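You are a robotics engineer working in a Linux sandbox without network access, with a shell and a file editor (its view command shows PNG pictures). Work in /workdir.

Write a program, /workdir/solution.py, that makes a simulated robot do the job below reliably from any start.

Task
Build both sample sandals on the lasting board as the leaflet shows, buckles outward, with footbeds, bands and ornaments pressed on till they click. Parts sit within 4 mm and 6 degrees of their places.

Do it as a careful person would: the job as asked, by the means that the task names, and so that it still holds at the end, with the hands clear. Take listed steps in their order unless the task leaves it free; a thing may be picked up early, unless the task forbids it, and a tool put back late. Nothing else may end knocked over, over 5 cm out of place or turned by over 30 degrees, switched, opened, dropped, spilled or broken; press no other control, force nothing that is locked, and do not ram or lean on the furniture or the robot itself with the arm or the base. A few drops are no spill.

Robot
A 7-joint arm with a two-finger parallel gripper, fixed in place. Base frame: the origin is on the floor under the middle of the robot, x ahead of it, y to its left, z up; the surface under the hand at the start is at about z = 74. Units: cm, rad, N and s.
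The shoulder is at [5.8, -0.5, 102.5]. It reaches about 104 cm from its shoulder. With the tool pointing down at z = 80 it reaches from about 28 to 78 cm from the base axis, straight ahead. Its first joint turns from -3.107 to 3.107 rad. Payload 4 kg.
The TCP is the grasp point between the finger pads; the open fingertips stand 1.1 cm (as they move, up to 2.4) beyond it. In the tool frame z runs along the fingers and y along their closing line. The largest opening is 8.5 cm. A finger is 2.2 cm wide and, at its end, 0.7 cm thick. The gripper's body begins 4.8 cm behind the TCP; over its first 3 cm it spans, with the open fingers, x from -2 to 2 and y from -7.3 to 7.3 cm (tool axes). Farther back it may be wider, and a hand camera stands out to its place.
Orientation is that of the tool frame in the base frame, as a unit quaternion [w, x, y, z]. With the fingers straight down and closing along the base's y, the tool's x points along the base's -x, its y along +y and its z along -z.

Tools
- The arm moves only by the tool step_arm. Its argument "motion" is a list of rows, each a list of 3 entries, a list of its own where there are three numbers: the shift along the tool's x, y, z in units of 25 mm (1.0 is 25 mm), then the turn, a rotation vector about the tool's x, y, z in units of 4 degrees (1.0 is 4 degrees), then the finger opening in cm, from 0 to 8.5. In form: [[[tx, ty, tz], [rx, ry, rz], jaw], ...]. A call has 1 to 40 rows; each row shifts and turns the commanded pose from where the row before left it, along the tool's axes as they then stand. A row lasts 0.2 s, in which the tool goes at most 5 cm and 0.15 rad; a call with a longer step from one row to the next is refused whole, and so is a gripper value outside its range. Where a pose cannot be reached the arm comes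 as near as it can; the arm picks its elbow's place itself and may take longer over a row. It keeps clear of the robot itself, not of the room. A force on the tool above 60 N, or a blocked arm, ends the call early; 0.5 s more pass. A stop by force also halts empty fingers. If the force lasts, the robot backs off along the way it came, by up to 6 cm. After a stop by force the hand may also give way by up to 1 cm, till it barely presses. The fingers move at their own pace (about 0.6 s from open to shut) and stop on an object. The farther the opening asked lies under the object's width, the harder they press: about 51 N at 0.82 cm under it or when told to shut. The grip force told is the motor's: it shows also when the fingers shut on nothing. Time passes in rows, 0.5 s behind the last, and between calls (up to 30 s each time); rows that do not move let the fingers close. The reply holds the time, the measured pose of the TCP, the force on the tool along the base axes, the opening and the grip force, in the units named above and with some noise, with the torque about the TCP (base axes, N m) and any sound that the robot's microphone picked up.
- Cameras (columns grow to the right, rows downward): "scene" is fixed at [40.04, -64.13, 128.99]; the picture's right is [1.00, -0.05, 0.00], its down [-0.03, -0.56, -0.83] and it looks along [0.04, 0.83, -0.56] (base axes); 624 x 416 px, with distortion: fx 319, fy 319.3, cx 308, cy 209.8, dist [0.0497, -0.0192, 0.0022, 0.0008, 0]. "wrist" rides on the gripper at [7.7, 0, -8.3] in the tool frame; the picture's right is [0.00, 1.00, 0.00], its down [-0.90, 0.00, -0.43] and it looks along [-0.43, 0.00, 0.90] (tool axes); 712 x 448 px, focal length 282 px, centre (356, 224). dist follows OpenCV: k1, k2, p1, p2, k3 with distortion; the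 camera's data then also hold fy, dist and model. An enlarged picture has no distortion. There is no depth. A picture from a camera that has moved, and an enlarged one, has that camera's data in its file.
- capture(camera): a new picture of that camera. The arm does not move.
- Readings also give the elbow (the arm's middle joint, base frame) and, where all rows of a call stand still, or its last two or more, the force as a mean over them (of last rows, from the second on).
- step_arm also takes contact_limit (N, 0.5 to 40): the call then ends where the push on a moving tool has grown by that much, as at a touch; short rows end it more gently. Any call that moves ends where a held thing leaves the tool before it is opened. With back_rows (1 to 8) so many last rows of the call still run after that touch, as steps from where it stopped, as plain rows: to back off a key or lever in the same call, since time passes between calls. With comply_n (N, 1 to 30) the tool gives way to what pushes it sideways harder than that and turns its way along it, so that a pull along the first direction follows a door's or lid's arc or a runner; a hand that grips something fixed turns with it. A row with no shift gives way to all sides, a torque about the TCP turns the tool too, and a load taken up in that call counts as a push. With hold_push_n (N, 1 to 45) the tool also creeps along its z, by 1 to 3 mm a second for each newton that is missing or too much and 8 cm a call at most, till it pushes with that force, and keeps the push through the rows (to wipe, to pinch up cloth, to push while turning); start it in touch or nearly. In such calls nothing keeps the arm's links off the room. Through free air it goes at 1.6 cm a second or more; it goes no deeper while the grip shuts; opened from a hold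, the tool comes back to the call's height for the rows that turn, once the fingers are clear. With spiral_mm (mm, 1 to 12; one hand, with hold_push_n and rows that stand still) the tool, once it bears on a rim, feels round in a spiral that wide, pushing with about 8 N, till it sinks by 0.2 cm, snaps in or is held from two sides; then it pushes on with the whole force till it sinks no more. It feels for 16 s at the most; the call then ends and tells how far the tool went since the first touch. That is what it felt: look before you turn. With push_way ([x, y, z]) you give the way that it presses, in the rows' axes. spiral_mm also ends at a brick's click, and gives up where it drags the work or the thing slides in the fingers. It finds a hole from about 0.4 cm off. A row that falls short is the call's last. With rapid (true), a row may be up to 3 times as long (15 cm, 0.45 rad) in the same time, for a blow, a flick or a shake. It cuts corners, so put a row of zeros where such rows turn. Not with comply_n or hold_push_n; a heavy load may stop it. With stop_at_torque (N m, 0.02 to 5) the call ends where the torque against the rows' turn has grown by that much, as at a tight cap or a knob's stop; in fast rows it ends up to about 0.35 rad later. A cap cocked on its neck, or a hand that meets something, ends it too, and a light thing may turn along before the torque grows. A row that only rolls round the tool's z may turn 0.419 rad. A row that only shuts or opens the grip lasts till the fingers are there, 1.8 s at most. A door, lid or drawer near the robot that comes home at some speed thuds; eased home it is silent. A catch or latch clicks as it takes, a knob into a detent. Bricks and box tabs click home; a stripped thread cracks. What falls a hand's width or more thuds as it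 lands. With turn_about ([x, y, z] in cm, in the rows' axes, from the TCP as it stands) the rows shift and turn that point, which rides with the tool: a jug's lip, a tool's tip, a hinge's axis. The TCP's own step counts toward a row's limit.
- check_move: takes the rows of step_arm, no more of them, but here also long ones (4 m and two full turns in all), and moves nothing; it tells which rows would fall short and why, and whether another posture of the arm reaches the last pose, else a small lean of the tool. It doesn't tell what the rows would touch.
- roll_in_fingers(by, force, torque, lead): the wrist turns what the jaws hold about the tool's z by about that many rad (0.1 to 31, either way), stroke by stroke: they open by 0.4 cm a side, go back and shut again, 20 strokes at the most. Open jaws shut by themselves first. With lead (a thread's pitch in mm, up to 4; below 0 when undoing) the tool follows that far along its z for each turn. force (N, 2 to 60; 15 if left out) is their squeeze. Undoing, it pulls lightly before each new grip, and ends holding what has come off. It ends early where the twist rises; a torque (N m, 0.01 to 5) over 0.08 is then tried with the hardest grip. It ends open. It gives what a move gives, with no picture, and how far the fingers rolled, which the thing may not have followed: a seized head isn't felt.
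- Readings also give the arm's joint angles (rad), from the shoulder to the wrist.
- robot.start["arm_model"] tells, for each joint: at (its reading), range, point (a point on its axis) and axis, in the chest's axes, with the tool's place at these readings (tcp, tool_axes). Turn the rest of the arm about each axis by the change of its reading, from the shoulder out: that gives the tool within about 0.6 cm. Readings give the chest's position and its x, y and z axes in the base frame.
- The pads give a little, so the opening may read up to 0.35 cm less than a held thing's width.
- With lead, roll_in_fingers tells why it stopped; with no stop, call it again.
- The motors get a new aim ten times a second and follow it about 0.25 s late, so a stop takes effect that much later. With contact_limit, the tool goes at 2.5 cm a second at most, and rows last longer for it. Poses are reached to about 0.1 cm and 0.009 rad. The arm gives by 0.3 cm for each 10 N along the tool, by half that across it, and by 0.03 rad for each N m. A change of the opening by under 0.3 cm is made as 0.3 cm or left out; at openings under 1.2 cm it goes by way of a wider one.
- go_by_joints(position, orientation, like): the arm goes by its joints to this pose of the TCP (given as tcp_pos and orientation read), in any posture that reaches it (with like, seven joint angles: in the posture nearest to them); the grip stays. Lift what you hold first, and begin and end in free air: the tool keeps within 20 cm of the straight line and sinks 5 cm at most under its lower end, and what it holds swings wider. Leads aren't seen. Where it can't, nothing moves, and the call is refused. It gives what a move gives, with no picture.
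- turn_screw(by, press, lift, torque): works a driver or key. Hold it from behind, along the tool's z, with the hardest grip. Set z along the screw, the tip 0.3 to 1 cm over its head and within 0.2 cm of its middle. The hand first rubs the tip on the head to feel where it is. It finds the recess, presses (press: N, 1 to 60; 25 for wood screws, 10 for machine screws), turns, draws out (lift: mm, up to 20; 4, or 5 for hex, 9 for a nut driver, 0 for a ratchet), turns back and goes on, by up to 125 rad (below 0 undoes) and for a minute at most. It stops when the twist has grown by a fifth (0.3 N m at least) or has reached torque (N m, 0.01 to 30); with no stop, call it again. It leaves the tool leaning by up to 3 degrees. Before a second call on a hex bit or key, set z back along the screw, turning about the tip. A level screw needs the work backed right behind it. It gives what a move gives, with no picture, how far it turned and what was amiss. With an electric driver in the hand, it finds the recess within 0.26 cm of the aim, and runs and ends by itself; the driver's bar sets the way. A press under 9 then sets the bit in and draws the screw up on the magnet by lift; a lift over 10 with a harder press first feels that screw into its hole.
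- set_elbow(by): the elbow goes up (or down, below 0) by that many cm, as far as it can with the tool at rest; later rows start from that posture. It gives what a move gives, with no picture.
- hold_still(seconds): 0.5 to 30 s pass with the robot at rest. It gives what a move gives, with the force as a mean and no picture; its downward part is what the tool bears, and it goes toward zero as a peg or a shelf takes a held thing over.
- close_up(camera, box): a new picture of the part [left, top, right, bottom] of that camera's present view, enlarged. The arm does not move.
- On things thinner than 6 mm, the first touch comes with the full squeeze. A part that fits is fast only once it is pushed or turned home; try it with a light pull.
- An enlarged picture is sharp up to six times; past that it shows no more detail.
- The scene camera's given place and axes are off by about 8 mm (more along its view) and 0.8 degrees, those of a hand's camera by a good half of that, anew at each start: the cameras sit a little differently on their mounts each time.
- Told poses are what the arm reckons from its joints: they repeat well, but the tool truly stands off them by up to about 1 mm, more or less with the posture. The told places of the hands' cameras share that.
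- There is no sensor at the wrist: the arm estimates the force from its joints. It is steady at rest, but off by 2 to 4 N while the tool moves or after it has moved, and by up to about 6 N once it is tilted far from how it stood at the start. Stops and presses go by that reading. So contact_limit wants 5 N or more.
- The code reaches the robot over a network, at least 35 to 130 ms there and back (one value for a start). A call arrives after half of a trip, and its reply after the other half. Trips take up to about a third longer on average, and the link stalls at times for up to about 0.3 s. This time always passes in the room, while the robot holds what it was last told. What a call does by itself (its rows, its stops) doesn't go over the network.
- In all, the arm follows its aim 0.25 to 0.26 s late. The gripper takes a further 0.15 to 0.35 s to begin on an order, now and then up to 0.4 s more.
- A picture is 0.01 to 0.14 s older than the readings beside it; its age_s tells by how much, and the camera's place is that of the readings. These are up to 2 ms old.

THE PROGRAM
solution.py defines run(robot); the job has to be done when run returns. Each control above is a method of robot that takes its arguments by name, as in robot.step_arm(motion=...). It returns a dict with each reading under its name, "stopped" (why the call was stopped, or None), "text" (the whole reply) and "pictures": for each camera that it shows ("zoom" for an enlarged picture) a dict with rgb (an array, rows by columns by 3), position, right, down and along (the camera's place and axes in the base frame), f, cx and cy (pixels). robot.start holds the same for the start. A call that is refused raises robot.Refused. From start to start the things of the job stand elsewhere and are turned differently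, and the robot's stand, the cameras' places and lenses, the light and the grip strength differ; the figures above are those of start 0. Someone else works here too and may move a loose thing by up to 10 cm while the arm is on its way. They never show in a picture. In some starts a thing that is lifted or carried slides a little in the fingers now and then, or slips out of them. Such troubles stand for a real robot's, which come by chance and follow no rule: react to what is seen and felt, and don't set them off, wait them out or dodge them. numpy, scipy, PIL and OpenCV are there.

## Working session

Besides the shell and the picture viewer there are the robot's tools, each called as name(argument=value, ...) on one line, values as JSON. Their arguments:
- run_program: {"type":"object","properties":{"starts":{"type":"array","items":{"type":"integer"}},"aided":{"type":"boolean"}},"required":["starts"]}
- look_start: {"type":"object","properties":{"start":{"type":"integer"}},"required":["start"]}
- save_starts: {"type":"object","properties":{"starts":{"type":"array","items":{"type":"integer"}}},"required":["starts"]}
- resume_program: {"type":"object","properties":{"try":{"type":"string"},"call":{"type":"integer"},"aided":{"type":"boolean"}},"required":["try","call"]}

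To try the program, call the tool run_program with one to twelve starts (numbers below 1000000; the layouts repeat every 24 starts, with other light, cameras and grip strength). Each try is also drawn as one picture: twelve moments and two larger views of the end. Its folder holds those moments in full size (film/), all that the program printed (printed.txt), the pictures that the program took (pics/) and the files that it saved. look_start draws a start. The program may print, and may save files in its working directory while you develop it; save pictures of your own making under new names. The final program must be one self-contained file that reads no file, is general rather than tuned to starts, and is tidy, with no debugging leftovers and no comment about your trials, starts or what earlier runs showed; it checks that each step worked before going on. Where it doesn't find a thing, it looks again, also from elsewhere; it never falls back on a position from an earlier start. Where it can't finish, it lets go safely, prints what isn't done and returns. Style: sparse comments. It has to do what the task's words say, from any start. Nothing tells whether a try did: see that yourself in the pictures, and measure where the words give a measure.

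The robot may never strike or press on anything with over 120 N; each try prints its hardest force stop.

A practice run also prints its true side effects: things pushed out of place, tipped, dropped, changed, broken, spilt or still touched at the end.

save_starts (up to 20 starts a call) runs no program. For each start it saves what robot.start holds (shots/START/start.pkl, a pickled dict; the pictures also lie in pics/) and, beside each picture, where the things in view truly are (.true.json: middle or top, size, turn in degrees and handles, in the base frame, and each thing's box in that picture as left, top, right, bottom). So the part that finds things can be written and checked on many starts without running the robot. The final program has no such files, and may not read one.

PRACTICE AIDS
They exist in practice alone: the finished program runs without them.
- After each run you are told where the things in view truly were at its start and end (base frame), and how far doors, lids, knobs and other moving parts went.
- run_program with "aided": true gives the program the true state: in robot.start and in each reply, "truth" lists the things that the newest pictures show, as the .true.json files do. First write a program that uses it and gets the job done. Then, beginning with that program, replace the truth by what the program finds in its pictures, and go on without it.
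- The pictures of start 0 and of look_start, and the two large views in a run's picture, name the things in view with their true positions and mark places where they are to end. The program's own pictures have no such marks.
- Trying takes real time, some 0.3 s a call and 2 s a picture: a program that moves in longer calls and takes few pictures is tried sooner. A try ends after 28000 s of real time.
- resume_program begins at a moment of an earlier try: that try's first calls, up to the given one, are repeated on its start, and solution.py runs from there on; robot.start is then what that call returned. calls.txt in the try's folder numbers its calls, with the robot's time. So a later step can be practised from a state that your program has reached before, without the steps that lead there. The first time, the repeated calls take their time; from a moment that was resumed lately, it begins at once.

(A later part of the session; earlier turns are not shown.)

```bash
cd /workdir && cat tmp/dbg.py tmp/res.py tmp/stop.py resume.py; ls runs | tail -10; tail -80 runs/073_start610/printed.txt
```

```text
import pickle, base64, time as _time
VIEWS, CALLS, LAST, LOG = [], [0], [0], open('log.txt', 'w')
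def log(*a):
    print(f'[{CALLS[0]}]', *a, file=LOG, flush=True)
def show(T):
    return 'None' if T is None else f'({T[0,3]:.2f},{T[1,3]:.2f},{T[2,3]:.2f} y{np.degrees(heading(T[:,1])):.1f} t{np.degrees(np.arccos(np.clip(T[2,2],-1,1))):.1f})'
def tw(T):
    v = untwist(T); return '[%.2f %.2f %.2f | %.1f %.1f %.1f]' % (*v[:3], *np.degrees(v[3:]))
class Proxy:
    def __init__(s, robot):
        s.r, s.start, s.Refused = robot, robot.start, robot.Refused
    def __getattr__(s, name):
        def call(**k):
            if name == 'go_by_joints': log('    swing', np.round(LAST[0], 2).tolist(), '->', np.round(k['like'], 2).tolist(), np.round(k['position'], 1).tolist())
            try: out = getattr(s.r, name)(**k)
            except s.r.Refused as e:
                log(name, 'REFUSED', e); raise
            CALLS[0] += 1
            LAST[0] = out.get('joint angles', LAST[0])
            if name in ('step_arm', 'hold_still') or out['stopped']:
                extra = [l for l in out['text'].split('\n') if l.split(':')[0] not in ('time','tcp_pos','orientation','contact_force','moment','finger_gap','finger_force','joint angles','elbow','chest position','chest axes')]
                log('   ', name, len(k.get('motion', [])), {a: (np.round(b, 2).tolist()) for a, b in k.items() if a not in ('motion','like','position','orientation')} or '', out['tcp_pos'], 'F', out['contact_force'], 'gap', out['finger_gap'], out['finger_force'], out['stopped'] or '', *extra)
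            return out
        return call
_look = Eyes.look
def look(self, points=None):
    v = _look(self, points); v.call = CALLS[0]; log('view', len(VIEWS)); VIEWS.append(dict(v.__dict__, rgb=v.rgb.round().astype(np.uint8) if v.grain==1 else v.rgb.astype(np.float16))); return v
Eyes.look = look
def brief(b):
    return dict(board=b.board, leaflet=b.leaflet, table=b.table, edge=b.edge, lasts=b.lasts, camera=b.camera, correction=b.eyes.correction, mount=b.eyes.mount,
                poses=[p.pose for p in b.parts], done=[p.done for p in b.parts], joints=b.arm.joints, aim=b.arm.aim, jaw=b.arm.jaw, call=CALLS[0])
def dump(b, name='state.pkl'):
    pickle.dump(dict(brief(b), views=VIEWS), open(name, 'wb'))
CKS = {}
def checkpoint(b, why=''):
    CKS[CALLS[0]] = pickle.dumps(brief(b)); pickle.dump(CKS, open('cks.pkl', 'wb')); log('CHECKPOINT', why)
def begin(robot, cls):
    r = Proxy(robot)
    if 'RESUME' not in globals(): return cls(r)
    d = min((pickle.loads(base64.b64decode(x)) for x in RESUME), key=lambda d: np.abs(d['joints'] - robot.start['joint angles']).max()); CALLS[0] = d['call']
    r.start = dict(r.hold_still(seconds=0.5), pictures=r.capture(camera='wrist')['pictures']); r.start['pictures']['scene'] = dict(r.capture(camera='scene')['pictures']['scene'], position=d['camera'])
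    b = cls(r)
    for k in 'board leaflet table edge lasts'.split(): setattr(b, k, d[k])
    b.eyes.correction, b.eyes.mount, b.arm.aim, b.arm.jaw = d['correction'], d['mount'], d['aim'], d['jaw']
    for p, T, dn in zip(b.parts, d['poses'], d['done']): p.pose, p.done, p.upset = T, dn, T is None
    return b

RESUME = [b'gASVWhEAAAAAAAB9lCiMBWJvYXJklIwWbnVtcHkuX2NvcmUubXVsdGlhcnJheZSMDF9yZWNvbnN0cnVjdJSTlIwFbnVtcHmUjAduZGFycmF5lJOUSwCFlEMBYpSHlFKUKEsBSwRLBIaUaAWMBWR0eXBllJOUjAJmOJSJiIeUUpQoSwOMATyUTk5OSv////9K/////0sAdJRiiUOA8s02f///7z9pQVTqqNxBv/aamUC5ATw/1BIGCaT+UUDme/Ua6NxBP5Lo9a7//+8/EMnpSysFEr8xuCLp7goyQJTXkQkYATy/R9TLRM0UEj8WPbXN///vP7Q1NvNBfFJAAAAAAAAAAAAAAAAAAAAAAAAAAAAAAAAAAAAAAAAA8D+UdJRijAdsZWFmbGV0lGgEaAdLAIWUaAmHlFKUKEsBSwRLBIaUaBGJQ4AS79tgGP7vPxBeyxe0FJa/L38eoY0ytb6I5UGgKYVJQEYrWhe0FJY/i47GYBj+7z9x5pZSgJLyvv4Cm0EqGDNA/Ba4xaiZuz4akocUFYryPgxV6v///+8/uolpMAKAUkAAAAAAAAAAAAAAAAAAAAAAAAAAAAAAAAAAAAAAAADwP5R0lGKMBXRhYmxllGgEaAdLAIWUaAmHlFKUKEsBSwOFlGgOjAJmNJSJiIeUUpQoSwNoEk5OTkr/////Sv////9LAHSUYolDDCMUm0AALQQ+AJVivZR0lGKMBGVkZ2WUaARoB0sAhZRoCYeUUpQoSwFLDEsChpRoEYlDwAAAAODzhVtAAAAAgBiWT0AAAAAgSVtbQAAAAOC2NVBAAAAA4PMFW0AAAABADItQQAAAAICesFhAAAAAoGHgUkAAAAAgSVtYQAAAAOC2NVNAAAAA4PMFWEAAAADgtnVTQAAAAAA9YUBAAAAA4LZ1U0AAAABgkjZAQAAAAKBhYFNAAAAAYJI2QEAAAABgJCkywAAAAKDni0BAAAAAQJIUQ8AAAADg8wVYQAAAAECSFEPAAAAA4POFW0AAAAAAMSwzQJR0lGKMBWxhc3RzlF2UKGgEaAdLAIWUaAmHlFKUKEsBSwRLBIaUaBGJQ4AApgi5BF1Wv4BU4Qv+/+8/AAAAAAAAAAD7OG6LjH1IQIBU4Qv+/++/AKYIuQRdVr8AAAAAAAAAAGlT/AtAyDjAAAAAAAAAAAAAAAAAAAAAAP///////+8/AAAAAACAUkAAAAAAAAAAAAAAAAAAAAAAAAAAAAAAAAAAAAAAAADwP5R0lGJoBGgHSwCFlGgJh5RSlChLAUsESwSGlGgRiUOAwABNG3zfcT9MdOAI7P/vPwAAAAAAAAAAM4ygjXhvQ0BMdOAI7P/vv8AATRt833E/AAAAAAAAAAAiFUdFh8o4wAAAAAAAAAAAAAAAAAAAAAAAAAAAAADwPwAAAAAAgFJAAAAAAAAAAAAAAAAAAAAAAAAAAAAAAAAAAAAAAAAA8D+UdJRiZYwGY2FtZXJhlGgEaAdLAIWUaAmHlFKUKEsBSwOFlGgRiUMYUrgehesRRECamZmZmflIQB+F61G4DmJAlHSUYowKY29ycmVjdGlvbpRoBGgHSwCFlGgJh5RSlChLAUsESwSGlGgRiUOAzVEwhsj/7z8GBY1qxhZ9P+zIc4Fgv1k/T74gKGbFvD9+gFjl8Rh9vxZ09UTJ/+8/Wva6TBSMVT9L7Mmyvk7dP54gZucHmFm/bqEx9cG6Vb85zceY+//vP5wJFD2ya6S/AAAAAAAAAAAAAAAAAAAAAAAAAAAAAAAAAAAAAAAA8D+UdJRijAVtb3VudJRoBGgHSwCFlGgJh5RSlChLAUsESwSGlGgRiUOA7ds9L3K6Gj+Ko2oK3efsv6D7RdfDdNu/cD0K16NwHkArXxx3///vP4zBgWhP6Dk/FpnBF8R8Q78AGK5H4XqUv+WD1MMBKUc/xsS2IMN0279YTWek3OfsPxDXo3A9iiDAAAAAAAAAAAAAAAAAAAAAAAAAAAAAAAAAAAAAAAAA8D+UdJRijAVwb3Nlc5RdlChoBGgHSwCFlGgJh5RSlChLAUsESwSGlGgRiUOAj+ExAfz/7z8x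9J157/NfvxU5SZfpkhU/mN5PRJ7/UUBY6+nD1/NfP5hK0u/7/+8/cQVgc6WIMT+OrYXQoJ0pQKWAUuzqtRW/wP8G7PGFMb+/ovfq///vPzClyKQu6VJAAAAAAAAAAAAAAAAAAAAAAAAAAAAAAAAAAAAAAAAA8D+UdJRiaARoB0sAhZRoCYeUUpQoSwFLBEsEhpRoEYlDgOuI6L6I++8/5n7HA1rnoD+nTXzPIv/OvjK40AgtOlJAPBgtA1rnoL/5TtS+iPvvP7f7EGQFifI+dmLCzdvEQUDAxrywCPDRPi0obduvZfK+7Jbp////7z8VWNi7/39SQAAAAAAAAAAAAAAAAAAAAAAAAAAAAAAAAAAAAAAAAPA/lHSUYmgEaAdLAIWUaAmHlFKUKEsBSwRLBIaUaBGJQ4D2hept6f/vP0g5CzbdAHO/XTFLa+OYs75gDHdTD/NRQOjBDjbdAHM/bZ3qben/7z+3LuQzfrmGPhDbv5GdCElASaG26HWVsz6T/6oUo3OHvn7n/////+8/7VUDjwGAUkAAAAAAAAAAAAAAAAAAAAAAAAAAAAAAAAAAAAAAAADwP5R0lGJoBGgHSwCFlGgJh5RSlChLAUsESwSGlGgRiUOAZdkBjfz/7z+rX+/8Dbddv3eL6vXDD9a+Rb4bz+QBUkDBzan6DbddP/eUA438/+8/t1aEyyBvur6ARdyP37ckwJk+wxLTEtY+XfdV9yRGuj6e7f3////vPw5T6YkMgFJAAAAAAAAAAAAAAAAAAAAAAAAAAAAAAAAAAAAAAAAA8D+UdJRiaARoB0sAhZRoCYeUUpQoSwFLBEsEhpRoEYlDgN/uhyeUi+6/zyY5WN8T079ReDIZfRLrvnaxlJw7IlRAc/kjWN8T0z9ZG5MnlIvuv3+7GrudxN8+UiJHMmtbO8B7OqL1iJPuvqfH/5g1Xsw+LJvw////7z/OwtGYCYBSQAAAAAAAAAAAAAAAAAAAAAAAAAAAAAAAAAAAAAAAAPA/lHSUYmgEaAdLAIWUaAmHlFKUKEsBSwRLBIaUaBGJQ4DLnbcaGtPvv0joaHoBxLq/6efnmpT10b4gChOpU09SQEgCenoBxLo/McW3GhrT77/5TROJRhPOvuDlShae6E5AgKJE3ONJ0L7AXmMzO9XQvlPb/f///+8/zejFq/9/UkAAAAAAAAAAAAAAAAAAAAAAAAAAAAAAAAAAAAAAAADwP5R0lGJoBGgHSwCFlGgJh5RSlChLAUsESwSGlGgRiUOAbbNKN+Adm74wwk9FZmrfP+LC+bgk4es/EYdCEW39S0Dh3z3dvRDVPrsf+Lgk4eu/yo1ORWZq3z9BCQgDGdY6wGZB/v///+8/rgD07E4v0z7J1o3qQrrBvhkgDsJhxlJAAAAAAAAAAAAAAAAAAAAAAAAAAAAAAAAAAAAAAAAA8D+UdJRiaARoB0sAhZRoCYeUUpQoSwFLBEsEhpRoEYlDgA/qKROAu+Y+sqfWnGZg5L/E9jILfazovzlIolWoEElAK4t0zNKOx76WGzYLfazoP2yt3pxmYOS/8LC7k+VRSUA0Yvf////vPyJHbuYxBOM+KArhhDOO2z7C/3uJWsZSQAAAAAAAAAAAAAAAAAAAAAAAAAAAAAAAAAAAAAAAAPA/lHSUYmgEaAdLAIWUaAmHlFKUKEsBSwRLBIaUaBGJQ4Bmr/jLR4DUvsLOT3YKGOI/XtW9dbRk6j8D4E3EAkdHQKS6NeFbUey+ePu5dbRk6r9oK0J2ChjiP2cjk902RUxAItTx////7z+YWrrxcI/hvmQ6Ql9pd+g+q0SRyv+/UkAAAAAAAAAAAAAAAAAAAAAAAAAAAAAAAAAAAAAAAADwP5R0lGJoBGgHSwCFlGgJh5RSlChLAUsESwSGlGgRiUOAv66Edu5u8D5mZouhgBvtv1ZYxz0Ml9q/QNVIAz7dSkCEMTAsBzPQvvum4z0Ml9q/K12WoYAb7T+laz1lqSwkwLcY7v///++//LyYUtSH6r6wVevUyAXlvlWDY5AFwFJAAAAAAAAAAAAAAAAAAAAAAAAAAAAAAAAAAAAAAAAA8D+UdJRiaARoB0sAhZRoCYeUUpQoSwFLBEsEhpRoEYlDgA1L9K1iUco+BFsK+KiI1b9HqL7KXiLuvzL/oUzN3U1A1S/dQqOU1r47o7zKXiLuP63XDfioiNW/Y9ruYwCAA0DyVP3////vPyHAC0cNsdk+l9M9uS0tsz4lQu9EEMBSQAAAAAAAAAAAAAAAAAAAAAAAAAAAAAAAAAAAAAAAAPA/lHSUYmgEaAdLAIWUaAmHlFKUKEsBSwRLBIaUaBGJQ4Dm2Ott5AG1PgXwyfWuNte/hxHfJCLS7T8Nf3YLWKRLQA5pRfgBBtM+gZHdJCLS7b/t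ccr1rjbXv9Ukd+1RB0NAfXr+////7z9rtL3JBaLTPh+ja5D6C6A+ogLTYgnAUkAAAAAAAAAAAAAAAAAAAAAAAAAAAAAAAAAAAAAAAADwP5R0lGJoBGgHSwCFlGgJh5RSlChLAUsESwSGlGgRiUOA3AT5CFZ77z9ncNyFSPHGv8OAvLqoMmc+JcT5w/CpS0DkcNyFSPHGP7ME+QhWe+8/b3WMYIRBer5BXoD+8cUhQDVVnyf10Vq+d2IQbeLoez7M///////vP/IilE3+f1JAAAAAAAAAAAAAAAAAAAAAAAAAAAAAAAAAAAAAAAAA8D+UdJRiaARoB0sAhZRoCYeUUpQoSwFLBEsEhpRoEYlDgFb90WbQhe8/gCaxwmMGxr/+2LNrC+9xPrR16nLAs0tAcSSxwmMGxj/m/NFm0IXvPyRMEvj0r4g+qEXDM+UKPkDT7L2ShCl6vsT66Nazxoa+VP//////7z9A9l/6/n9SQAAAAAAAAAAAAAAAAAAAAAAAAAAAAAAAAAAAAAAAAPA/lHSUYmgEaAdLAIWUaAmHlFKUKEsBSwRLBIaUaBGJQ4DHni25WpzqPxgctiDNxeG/CXPekSIkZr6DPob5XqJLQCoatiDNxeE/jZotuVqc6j+gFfOn3DChPgIyQx+kjzZA4gHdEz/LkL4vqi1K5iCevlv7/////+8/CS92ywWAUkAAAAAAAAAAAAAAAAAAAAAAAAAAAAAAAAAAAAAAAADwP5R0lGJoBGgHSwCFlGgJh5RSlChLAUsESwSGlGgRiUOAyj7WqpMd7D9PkVqDAJDev2y+jRHaP3e+h9k88wbLS0BykVqDAJDeP+U81qqTHew/cKI284c7lT7MOXFzEGIvQJ5ndmdbIXS+Nol9Z0Zulb4b/v/////vP6fjFa4FgFJAAAAAAAAAAAAAAAAAAAAAAAAAAAAAAAAAAAAAAAAA8D+UdJRiZYwEZG9uZZRdlChoAowGc2NhbGFylJOUaA6MAmIxlImIh5RSlChLA4wBfJROTk5K/////0r/////SwB0lGJDAQGUhpRSlImJiYmJiYmJiYmJiYmJiWWMBmpvaW50c5RoBGgHSwCFlGgJh5RSlChLAUsHhZRoEYlDOKrx0k1iEMg/g8DKoUW26z/sUbgeheuhv1g5tMh2vvM/nMQgsHJowT8Sg8DKoUXmPwAAAAAAANC/lHSUYowDYWltlGgEaAdLAIWUaAmHlFKUKEsBSwRLBIaUaBGJQ4DZwNPEq//tPy3zOZ39p6Y/mGOe0eQY1j9OTioNRadSQMQ79+expqY/LMHY+rj377/DkA1CfTSAP+RO8D5HRSlA5incIeoY1j85AczTZxeAPxnZjcnyB+6/r8L1KFw/VUAAAAAAAAAAAAAAAAAAAAAAAAAAAAAAAAAAAAAAAADwP5R0lGKMA2phd5RHQBwAAAAAAACMBGNhbGyUS091Lg==']

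def run(robot):
    b = begin(robot, Builder)
    b.parts[0].done = False
    b.add(b.parts[0])
    b.look_at(patch(b.board, (-18, 22), (-20, 20)), 35)
import sys,pickle,glob,base64
# resume.py RUN CALL [RUN CALL ...] -> tmp/res.py
out=[]
for run,call in zip(sys.argv[1::2],sys.argv[2::2]):
    c=pickle.load(open(sorted(glob.glob(f'/workdir/runs/{run}*/cks.pkl'),key=len)[0],'rb')); out.append(base64.b64encode(c[int(call)]))
open('/workdir/tmp/res.py','w').write(f'\nRESUME = {out!r}\n')
072_start1208
072_start1209
072_start1210
072_start1211
073_start1205
073_start1207
073_start1208
073_start609
073_start610
073_start612
right instep band: the arm stopped in row 1: the held thing left the tool; the commanded pose is now the measured one
The left concho went on, but was not seen to sit right at the end.
The left flower went on, but was not seen to sit right at the end.
Both sandals are built.
```

```bash
cd /workdir && ls runs/073_start610; awk -F'[][]' '$2>=490' runs/073_start610/log.txt | grep -v swing | cut -c1-230 | head -170
```

```text
calls.txt
cks.pkl
film
film.png
log.txt
pics
printed.txt
solution.py
state.pkl
[490]     step_arm 2  [59.05, 23.18, 86.09] F [1.6, -0.1, -0.1] gap 6.08 36.0  joints allow a turn about the tool's z of: [4.014, -3.665]
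[491]     step_arm 11 {'contact_limit': 6} [59.11, 23.21, 82.06] F [-0.1, -1.5, -1.5] gap 6.08 35.9  joints allow a turn about the tool's z of: [4.538, -3.665]
[492]     step_arm 2  [59.1, 23.23, 82.09] F [-0.3, -1.4, -1.4] gap 6.08 35.4  mean force: [-0.21, -1.47, -1.32] joints allow a turn about the tool's z of: [4.538, -3.665]
[493]     step_arm 9 {'contact_limit': 6} [59.12, 23.19, 81.0] F [-1.8, -2.0, 2.6] gap 6.08 35.8  joints allow a turn about the tool's z of: [4.712, -3.665]
[493] touched [ 0.04 -0.02  0.02]
[494]     step_arm 3  [59.12, 23.19, 80.97] F [-3.1, -3.1, 10.2] gap 6.08 36.2  joints allow a turn about the tool's z of: [4.712, -3.665]
[495]     step_arm 3  [59.12, 23.2, 80.95] F [-4.7, -2.9, 16.0] gap 6.08 35.8  joints allow a turn about the tool's z of: [4.712, -3.665]
[496]     step_arm 4  [59.11, 23.18, 80.71] F [-4.9, -3.1, 21.8] gap 6.08 37.5  joints allow a turn about the tool's z of: [4.712, -3.665] heard: snap
[497]     step_arm 2  [59.13, 23.17, 80.73] F [-1.9, -0.6, 2.3] gap 6.08 37.5  joints allow a turn about the tool's z of: [4.712, -3.665]
[497] pressed [ 0.05 -0.04 -0.25]
[498]     step_arm 3  [59.09, 23.19, 80.69] F [-1.3, -0.5, -0.1] gap 7.56 0.1  mean force: [-1.28, -0.38, 0.24] joints allow a turn about the tool's z of: [4.712, -3.665]
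[499]     step_arm 4  [59.06, 23.22, 87.19] F [-1.3, 0.2, -0.7] gap 7.56 0.0  joints allow a turn about the tool's z of: [4.014, -3.665]
[500] view 86
[500] inspect [-0.03 -0.03 -0.02 | 0.1 -0.0 179.9] 0.94
[500] miss 0.05 0.03 True
[500] CHECKPOINT right toe band
[500] advance left concho (50.61,-13.48,74.00 y100.5 t0.0) direct 0.0 here 0.0 final 0.0
[500] pick [0.   0.   2.58] width 2.4 lean 0.0
[501]     step_arm 3  [59.07, 23.11, 87.16] F [-0.9, 0.2, -1.3] gap 3.76 0.0  mean force: [-0.91, 0.23, -1.05] joints allow a turn about the tool's z of: [4.014, -3.665]
[504] view 87
[504] sight (50.61,-13.48,74.00 y100.5 t0.0) (50.52,-13.53,74.00 y101.1 t0.0) 0.95
[505]     step_arm 1  [50.47, -13.55, 82.09] F [-0.3, -0.1, -0.7] gap 3.76 0.0  joints allow a turn about the tool's z of: [4.538, -3.491]
[506]     step_arm 14 {'contact_limit': 6} [50.52, -13.54, 76.6] F [-1.3, -1.4, 2.0] gap 3.76 0.2  joints allow a turn about the tool's z of: [4.538, -3.491]
[507]     step_arm 3  [50.53, -13.55, 76.63] F [-1.1, -1.7, 2.3] gap 2.36 38.4  mean force: [-1.29, -1.54, 2.12] joints allow a turn about the tool's z of: [4.538, -3.491]
[508]     step_arm 5  [50.55, -13.54, 83.2] F [-0.7, -0.3, -0.9] gap 2.36 37.8  joints allow a turn about the tool's z of: [4.538, -3.491]
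[508] hover [-3.  -0.  -3.5]
[510] view 88
[510] in hand 0 [-0.05 0.01 0.03 | -0.0 0.0 -0.0] 0.97
[510] base (68.10,12.54,77.94 y-89.7 t0.2) [0.06 0.02 0.02 | -0.0 -0.0 0.1] 0.76
[511]     step_arm 2  [68.09, 12.49, 89.6] F [-1.0, -1.6, -0.9] gap 2.36 38.2  joints allow a turn about the tool's z of: [3.142, -3.665]
[512]     step_arm 7 {'contact_limit': 6} [68.15, 12.51, 87.1] F [-0.6, -0.3, -0.4] gap 2.36 38.0  joints allow a turn about the tool's z of: [3.316, -3.665]
[513]     step_arm 2  [68.15, 12.5, 87.12] F [-0.7, -0.4, -0.4] gap 2.36 38.0  mean force: [-0.61, -0.25, -0.33] joints allow a turn about the tool's z of: [3.316, -3.665]
[514]     step_arm 9 {'contact_limit': 6} [68.16, 12.51, 86.64] F [-2.5, -1.1, 0.7] gap 2.36 38.4 stopped in row 8: the force on the tool changed by as much as was asked; the commanded pose now lies on the row's line, as far along
[515]     step_arm 6 {'contact_limit': 6} [68.17, 12.51, 86.64] F [-2.2, -0.9, 0.5] gap 2.36 37.8 stopped in row 5: the force on the tool changed by as much as was asked; the commanded pose now lies on the row's line, as far along
[515] touched [ 0.04 -0.02  0.57]
[516]     step_arm 4  [68.17, 12.52, 86.64] F [-4.0, -1.7, 9.2] gap 2.36 38.5  joints allow a turn about the tool's z of: [3.316, -3.665]
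[517]     step_arm 3  [68.19, 12.51, 86.63] F [-4.3, -1.6, 12.7] gap 2.36 38.2  joints allow a turn about the tool's z of: [3.316, -3.665]
[518]     step_arm 2  [68.2, 12.52, 86.62] F [-3.3, -1.3, 14.4] gap 2.36 38.2  joints allow a turn about the tool's z of: [3.316, -3.665]
[519]     step_arm 2  [68.23, 12.54, 86.63] F [-1.7, -1.3, 0.0] gap 2.36 37.7  joints allow a turn about the tool's z of: [3.316, -3.665]
[519] guided [0.1  0.01 0.56]
[520]     step_arm 2 {'hold_push_n': 16.0, 'spiral_mm': 3, 'push_way': [0.0, 0.0, 1.0]} [68.04, 12.31, 86.1] F [-1.0, -1.3, 2.9] gap 2.36 38.5 stopped in row 2: it sank and bears again, or is held from two sides; the commanded pos
[520] felt [-0.09 -0.22  0.03]
[521]     step_arm 3  [68.12, 12.29, 86.04] F [-0.8, -0.6, 2.4] gap 3.84 0.1  mean force: [-0.99, -0.73, 2.54] joints allow a turn about the tool's z of: [3.316, -3.665]
[522]     step_arm 4  [68.1, 12.31, 92.58] F [-0.7, -0.4, -0.5] gap 3.84 0.0  joints allow a turn about the tool's z of: [3.142, -3.491]
[523] view 89
[523] inspect [0.01 0.07 0.00 | 0.0 0.0 180.0] 0.5
[523] inspect [0.05 0.21 0.01 | 0.1 -0.0 -179.9] 0.98
[523] miss 0.22 0.01 True
[523] CHECKPOINT left concho
[523] advance right concho (50.17,25.17,74.00 y100.1 t0.0) direct 0.0 here 0.0 final 0.0
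[523] pick [0.   0.   2.58] width 2.4 lean -0.0
[524]     step_arm 3  [68.09, 12.31, 92.54] F [-0.7, -0.3, 0.0] gap 3.84 0.0  mean force: [-0.72, -0.22, -0.12] joints allow a turn about the tool's z of: [3.142, -3.491]
[526] view 90
[526] sight (50.17,25.17,74.00 y100.1 t0.0) (50.16,25.15,74.00 y100.3 t0.0) 0.82
[527]     step_arm 1  [50.14, 25.13, 82.08] F [-0.8, -0.7, 1.3] gap 3.84 0.1  joints allow a turn about the tool's z of: [3.491, -4.189]
[528]     step_arm 14 {'contact_limit': 6} [50.14, 25.11, 76.61] F [0.0, 0.3, 0.3] gap 3.84 0.1  joints allow a turn about the tool's z of: [3.491, -4.189]
[529]     step_arm 3  [50.14, 25.1, 76.63] F [-0.1, -0.1, 0.6] gap 2.36 38.1  mean force: [-0.08, 0.05, 0.43] joints allow a turn about the tool's z of: [3.491, -4.189]
[530]     step_arm 5  [50.15, 25.13, 83.18] F [-0.6, -0.1, -0.6] gap 2.36 38.7  joints allow a turn about the tool's z of: [3.491, -4.189]
[530] hover [-3.   0.  -3.5]
[532] view 91
[532] in hand 0 [0.00 0.01 -0.01 | -0.1 -0.4 0.0] 0.95
[532] base (68.22,23.37,77.92 y89.5 t0.4) [0.05 0.09 -0.07 | 0.0 0.0 -0.2] 0.91
[533]     step_arm 2  [68.26, 23.55, 89.51] F [0.3, -0.8, 0.4] gap 2.36 37.9  joints allow a turn about the tool's z of: [3.665, -2.793]
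[534]     step_arm 7 {'contact_limit': 6} [68.27, 23.48, 86.93] F [1.2, -0.8, 0.7] gap 2.36 38.0  joints allow a turn about the tool's z of: [3.84, -2.967]
[535]     step_arm 2  [68.28, 23.48, 86.96] F [1.3, -0.9, 0.7] gap 2.36 37.6  mean force: [1.13, -0.9, 0.69] joints allow a turn about the tool's z of: [3.84, -2.967]
[536]     step_arm 9 {'contact_limit': 6} [68.26, 23.47, 86.33] F [-0.1, -0.7, 0.7] gap 2.36 37.9 stopped in row 9: the force on the tool changed by as much as was asked; the commanded pose now lies on the row's line, as far along
[537]     step_arm 5 {'contact_limit': 6} [68.24, 23.46, 86.31] F [-0.1, -0.5, 0.8] gap 2.36 37.7 stopped in row 5: the force on the tool changed by as much as was asked; the commanded pose now lies on the row's line, as far along
[537] touched [ 0.02 -0.04  0.4 ]
[538]     step_arm 4  [68.2, 23.43, 85.86] F [-1.7, -1.1, 4.2] gap 2.36 37.7  joints allow a turn about the tool's z of: [3.84, -2.967] heard: snap
[539]     step_arm 1  [68.19, 23.43, 85.86] F [0.3, -0.1, 0.7] gap 2.36 38.1  joints allow a turn about the tool's z of: [3.84, -2.967]
[539] guided [-0.03 -0.07 -0.05]
[540]     step_arm 3  [68.2, 23.42, 85.87] F [0.4, -0.1, 0.0] gap 3.84 0.1  mean force: [0.4, -0.06, -0.01] joints allow a turn about the tool's z of: [3.84, -2.967]
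[541]     step_arm 4  [68.22, 23.39, 92.35] F [-0.6, -0.2, 0.5] gap 3.84 0.2  joints allow a turn about the tool's z of: [3.665, -2.793]
[542] view 92
[542] inspect [0.02 -0.07 0.01 | -0.0 0.1 45.0] 0.99
[542] miss 0.07 0.01 True
[542] CHECKPOINT right concho
[542] advance left flower (50.94,13.25,74.00 y98.5 t0.0) direct 0.0 here 0.0 final 0.0
[542] pick [0.   0.   2.57] width 2.55 lean 0.0
[543]     step_arm 3  [68.22, 23.39, 92.33] F [-0.5, 0.1, 0.8] gap 3.84 0.0  mean force: [-0.44, 0.02, 0.69] joints allow a turn about the tool's z of: [3.665, -2.793]
[546] view 93
[546] sight (50.94,13.25,74.00 y98.5 t0.0) (50.95,13.20,74.00 y98.4 t0.0) 0.99
[547]     step_arm 1  [50.95, 13.17, 82.07] F [0.6, -1.6, 0.2] gap 3.84 0.1  joints allow a turn about the tool's z of: [4.189, -3.665]
[548]     step_arm 14 {'contact_limit': 6} [50.93, 13.19, 76.54] F [-1.0, -1.2, -0.1] gap 3.84 0.0  joints allow a turn about the tool's z of: [4.189, -3.665]
[549]     step_arm 3  [50.95, 13.19, 76.68] F [-0.5, -0.3, 0.1] gap 2.6 38.1  mean force: [-0.55, -0.54, 0.0] joints allow a turn about the tool's z of: [4.189, -3.665]
[550]     step_arm 5  [51.0, 13.21, 83.21] F [1.0, -0.8, -0.7] gap 2.6 38.0  joints allow a turn about the tool's z of: [4.189, -3.665]
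[550] hover [-3.  -0.  -3.5]
[552] view 94
[552] in hand 0 [-0.01 0.01 0.03 | 0.0 -0.1 -0.2] 0.98
[552] base (60.18,12.82,78.04 y90.8 t0.4) [0.14 -0.04 0.04 | 0.0 -0.0 0.1] 0.81
[553]     step_arm 2  [60.35, 12.77, 87.75] F [-0.6, -0.9, -0.3] gap 2.6 38.0  joints allow a turn about the tool's z of: [3.84, -3.491]
[554]     step_arm 7 {'contact_limit': 6} [60.39, 12.79, 85.22] F [0.2, -0.3, 0.5] gap 2.6 38.0  joints allow a turn about the tool's z of: [3.84, -3.491]
[555] view 95
[555] in hand 0 [0.01 0.00 -0.02 | 0.0 -0.1 -0.0] 0.99
[556]     step_arm 2  [60.4, 12.79, 85.26] F [0.2, -0.4, 0.3] gap 2.6 37.7  mean force: [0.07, -0.3, 0.37] joints allow a turn about the tool's z of: [3.84, -3.491]
[557]     step_arm 9 {'contact_limit': 6} [60.33, 12.86, 84.62] F [0.5, -0.8, 1.9] gap 2.6 38.4 stopped in row 8: the force on the tool changed by as much as was asked; the commanded pose now lies on the row's line, as far along a
[558]     step_arm 4 {'contact_limit': 6} [60.33, 12.84, 84.62] F [0.1, -1.0, 1.9] gap 2.6 37.9 stopped in row 4: the force on the tool changed by as much as was asked; the commanded pose now lies on the row's line, as far along a
[558] touched [-0.02  0.06  0.39]
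[559]     step_arm 4  [60.41, 12.83, 84.6] F [-1.5, -0.9, 10.5] gap 2.6 37.7  joints allow a turn about the tool's z of: [3.84, -3.491]
[560]     step_arm 3  [60.48, 12.88, 84.58] F [-2.1, -0.8, 16.1] gap 2.6 38.2  joints allow a turn about the tool's z of: [3.84, -3.491]
[561]     step_arm 1  [60.48, 12.89, 84.62] F [0.5, -0.3, 1.4] gap 2.6 38.2  joints allow a turn about the tool's z of: [3.84, -3.491]
[561] guided [0.13 0.11 0.39]
[562]     step_arm 2 {'hold_push_n': 16.0, 'spiral_mm': 3, 'push_way': [0.0, 0.0, 1.0]} [60.03, 12.83, 84.06] F [1.0, -0.2, -0.1] gap 2.6 38.6 stopped in row 2: it sank and bears again, or is held from two sides; the commanded pos
[562] felt [-0.32  0.05 -0.17]
[563]     step_arm 3  [60.04, 12.83, 84.07] F [0.1, 0.5, -0.6] gap 4.04 0.1  mean force: [0.45, 0.45, -0.59] joints allow a turn about the tool's z of: [3.84, -3.491]
[564]     step_arm 4  [60.05, 12.86, 90.51] F [-0.3, 1.2, -0.9] gap 4.04 0.1  joints allow a turn about the tool's z of: [3.84, -3.491]
[565] view 96
[565] inspect [-0.01 -0.01 0.00 | 0.0 0.0 -0.0] 0.3
[565] inspect [-0.10 -0.20 0.00 | 0.2 0.0 0.2] 1.0
[565] miss 0.23 0.01 True
[565] CHECKPOINT left flower
[565] advance right flower (50.23,1.53,74.00 y117.8 t0.0) direct 0.0 here 0.0 final 0.0
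[565] pick [0.   0.   2.57] width 2.55 lean 0.0
[566]     step_arm 3  [60.07, 12.87, 90.5] F [-0.4, 1.2, -0.3] gap 4.04 0.1  mean force: [-0.15, 1.19, -0.36] joints allow a turn about the tool's z of: [3.84, -3.491]
[568] view 97
[568] sight (50.23,1.53,74.00 y117.8 t0.0) (50.24,1.51,74.00 y117.7 t0.0) 1.0
[569]     step_arm 1  [50.25, 1.47, 82.09] F [0.0, -0.6, -0.6] gap 4.04 0.1  joints allow a turn about the tool's z of: [1.745, -6.283]
[570]     step_arm 14 {'contact_limit': 6} [50.28, 1.47, 76.59] F [-0.1, -0.7, 1.0] gap 4.04 0.0  joints allow a turn about the tool's z of: [1.745, -6.283]
[571]     step_arm 3  [50.23, 1.47, 76.68] F [0.2, -1.6, 0.6] gap 2.6 38.6  mean force: [0.3, -1.46, 0.66] joints allow a turn about the tool's z of: [1.745, -6.283]
[572]     step_arm 5  [50.25, 1.49, 83.2] F [0.8, 0.4, 0.1] gap 2.6 38.1  joints allow a turn about the tool's z of: [1.745, -6.283]
[572] hover [-3.  -0.  -3.5]
[574] view 98
[574] in hand 0 [-0.09 0.01 0.07 | -0.0 -0.2 0.1] 0.96
[574] base (60.38,23.29,77.85 y-91.1 t0.1) [-0.09 0.16 0.02 | -0.0 -0.0 -0.1] 0.89
[575]     step_arm 2  [60.58, 23.09, 87.6] F [-0.4, -0.1, 0.5] gap 2.6 37.8  joints allow a turn about the tool's z of: [2.793, -4.363]
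[576]     step_arm 7 {'contact_limit': 6} [60.65, 23.09, 85.07] F [0.6, -0.1, -0.4] gap 2.6 38.0  joints allow a turn about the tool's z of: [2.793, -4.363]
[577] view 99
[577] in hand 0 [0.02 -0.01 -0.02 | -0.1 -0.2 -0.1] 0.97
[578]     step_arm 2  [60.66, 23.09, 85.15] F [0.7, -0.1, -0.4] gap 2.6 38.3  mean force: [0.65, -0.08, -0.36] joints allow a turn about the tool's z of: [2.793, -4.363]
[579]     step_arm 9 {'contact_limit': 6} [60.63, 23.1, 84.45] F [0.4, -1.1, 0.3] gap 2.6 38.3 stopped in row 9: the force on the tool changed by as much as was asked; the commanded pose now lies on the row's line, as far along as
[580]     step_arm 4 {'contact_limit': 6} [60.59, 23.1, 84.38] F [0.6, -1.2, -0.3] gap 2.6 38.1 stopped in row 4: the force on the tool changed by as much as was asked; the commanded pose now lies on the row's line, as far along a
[580] touched [0.   0.03 0.31]
[581]     step_arm 4  [60.51, 23.13, 83.96] F [-3.7, -1.3, 5.0] gap 2.6 38.6  joints allow a turn about the tool's z of: [2.793, -4.538] heard: snap
[582]     step_arm 1  [60.51, 23.13, 83.97] F [-0.5, -0.7, 0.5] gap 2.6 37.8  joints allow a turn about the tool's z of: [2.793, -4.538]
[582] guided [-0.08  0.06 -0.1 ]
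[583]     step_arm 3  [60.51, 23.13, 83.98] F [0.4, -1.1, 0.1] gap 4.04 0.0  mean force: [0.2, -0.78, 0.04] joints allow a turn about the tool's z of: [2.793, -4.538]
[584]     step_arm 4  [60.51, 23.13, 90.49] F [-0.6, -1.2, 0.4] gap 4.04 0.1  joints allow a turn about the tool's z of: [2.618, -4.363]
[585] view 100
[585] inspect [0.00 0.00 -0.01 | 0.0 -0.0 -45.0] 1.0
[585] miss 0.0 0.01 True
[585] CHECKPOINT right flower
[586]     step_arm 3  [60.5, 23.11, 90.45] F [-0.5, -1.4, 0.4] gap 8.53 0.1  mean force: [-0.36, -1.25, 0.49] joints allow a turn about the tool's z of: [2.618, -4.363]
[588] view 101
[588] check left footbed [-0.17 -0.07 0.24 | 0.1 0.3 0.8] 0.8
[588] check right footbed [0.09 0.12 0.13 | 0.2 -0.1 -0.4] 0.85
[588] check left instep band [0.12 0.13 0.23 | -0.1 -0.1 0.5] 0.77
[588] check right instep band [0.10 0.01 0.09 | -0.4 -0.2 0.5] 0.91
[588] check left buckle band [0.09 0.16 0.27 | -0.2 -0.0 1.0] 0.71
[588] check right buckle band [0.13 0.16 0.05 | 0.1 -0.1 -0.7] 0.8
[588] check left toe band [0.10 0.19 0.29 | 0.4 -0.3 -178.9] 0.73
[588] check right toe band [0.12 0.14 0.09 | -0.0 -0.1 179.1] 0.81
[588] check left concho [0.13 0.37 0.23 | 0.3 -0.2 -179.1] 0.87
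[588] check right concho [0.09 0.09 0.10 | -0.4 0.0 44.5] 0.8
[588] check left flower [0.12 0.36 0.29 | 0.5 -0.6 -178.5] 0.98
[588] check right flower [0.09 0.15 0.08 | 0.0 -0.1 134.5] 0.93
[590] view 102
[590] check left concho [0.08 0.32 0.23 | 0.3 -0.1 -179.1] 0.94
[590] check left flower [0.08 0.36 0.29 | 0.5 -0.7 -178.6] 0.91
[592] view 103
[592] check left concho [0.13 0.36 0.24 | 0.3 -0.1 -179.1] 0.94
[592] check left flower [0.12 0.37 0.29 | 0.5 -0.6 -178.6] 0.87
[594] view 104
[594] check left concho [0.11 0.36 0.23 | 0.3 -0.1 -179.2] 0.79
[594] check left flower [0.10 0.36 0.29 | 0.5 -0.6 -178.7] 0.98
[595]     step_arm 3  [67.7, 16.7, 99.73] F [1.1, -1.0, 1.1] gap 8.53 0.1  mean force: [1.28, -0.89, 0.94] joints allow a turn about the tool's z of: [5.061, -1.222]
```

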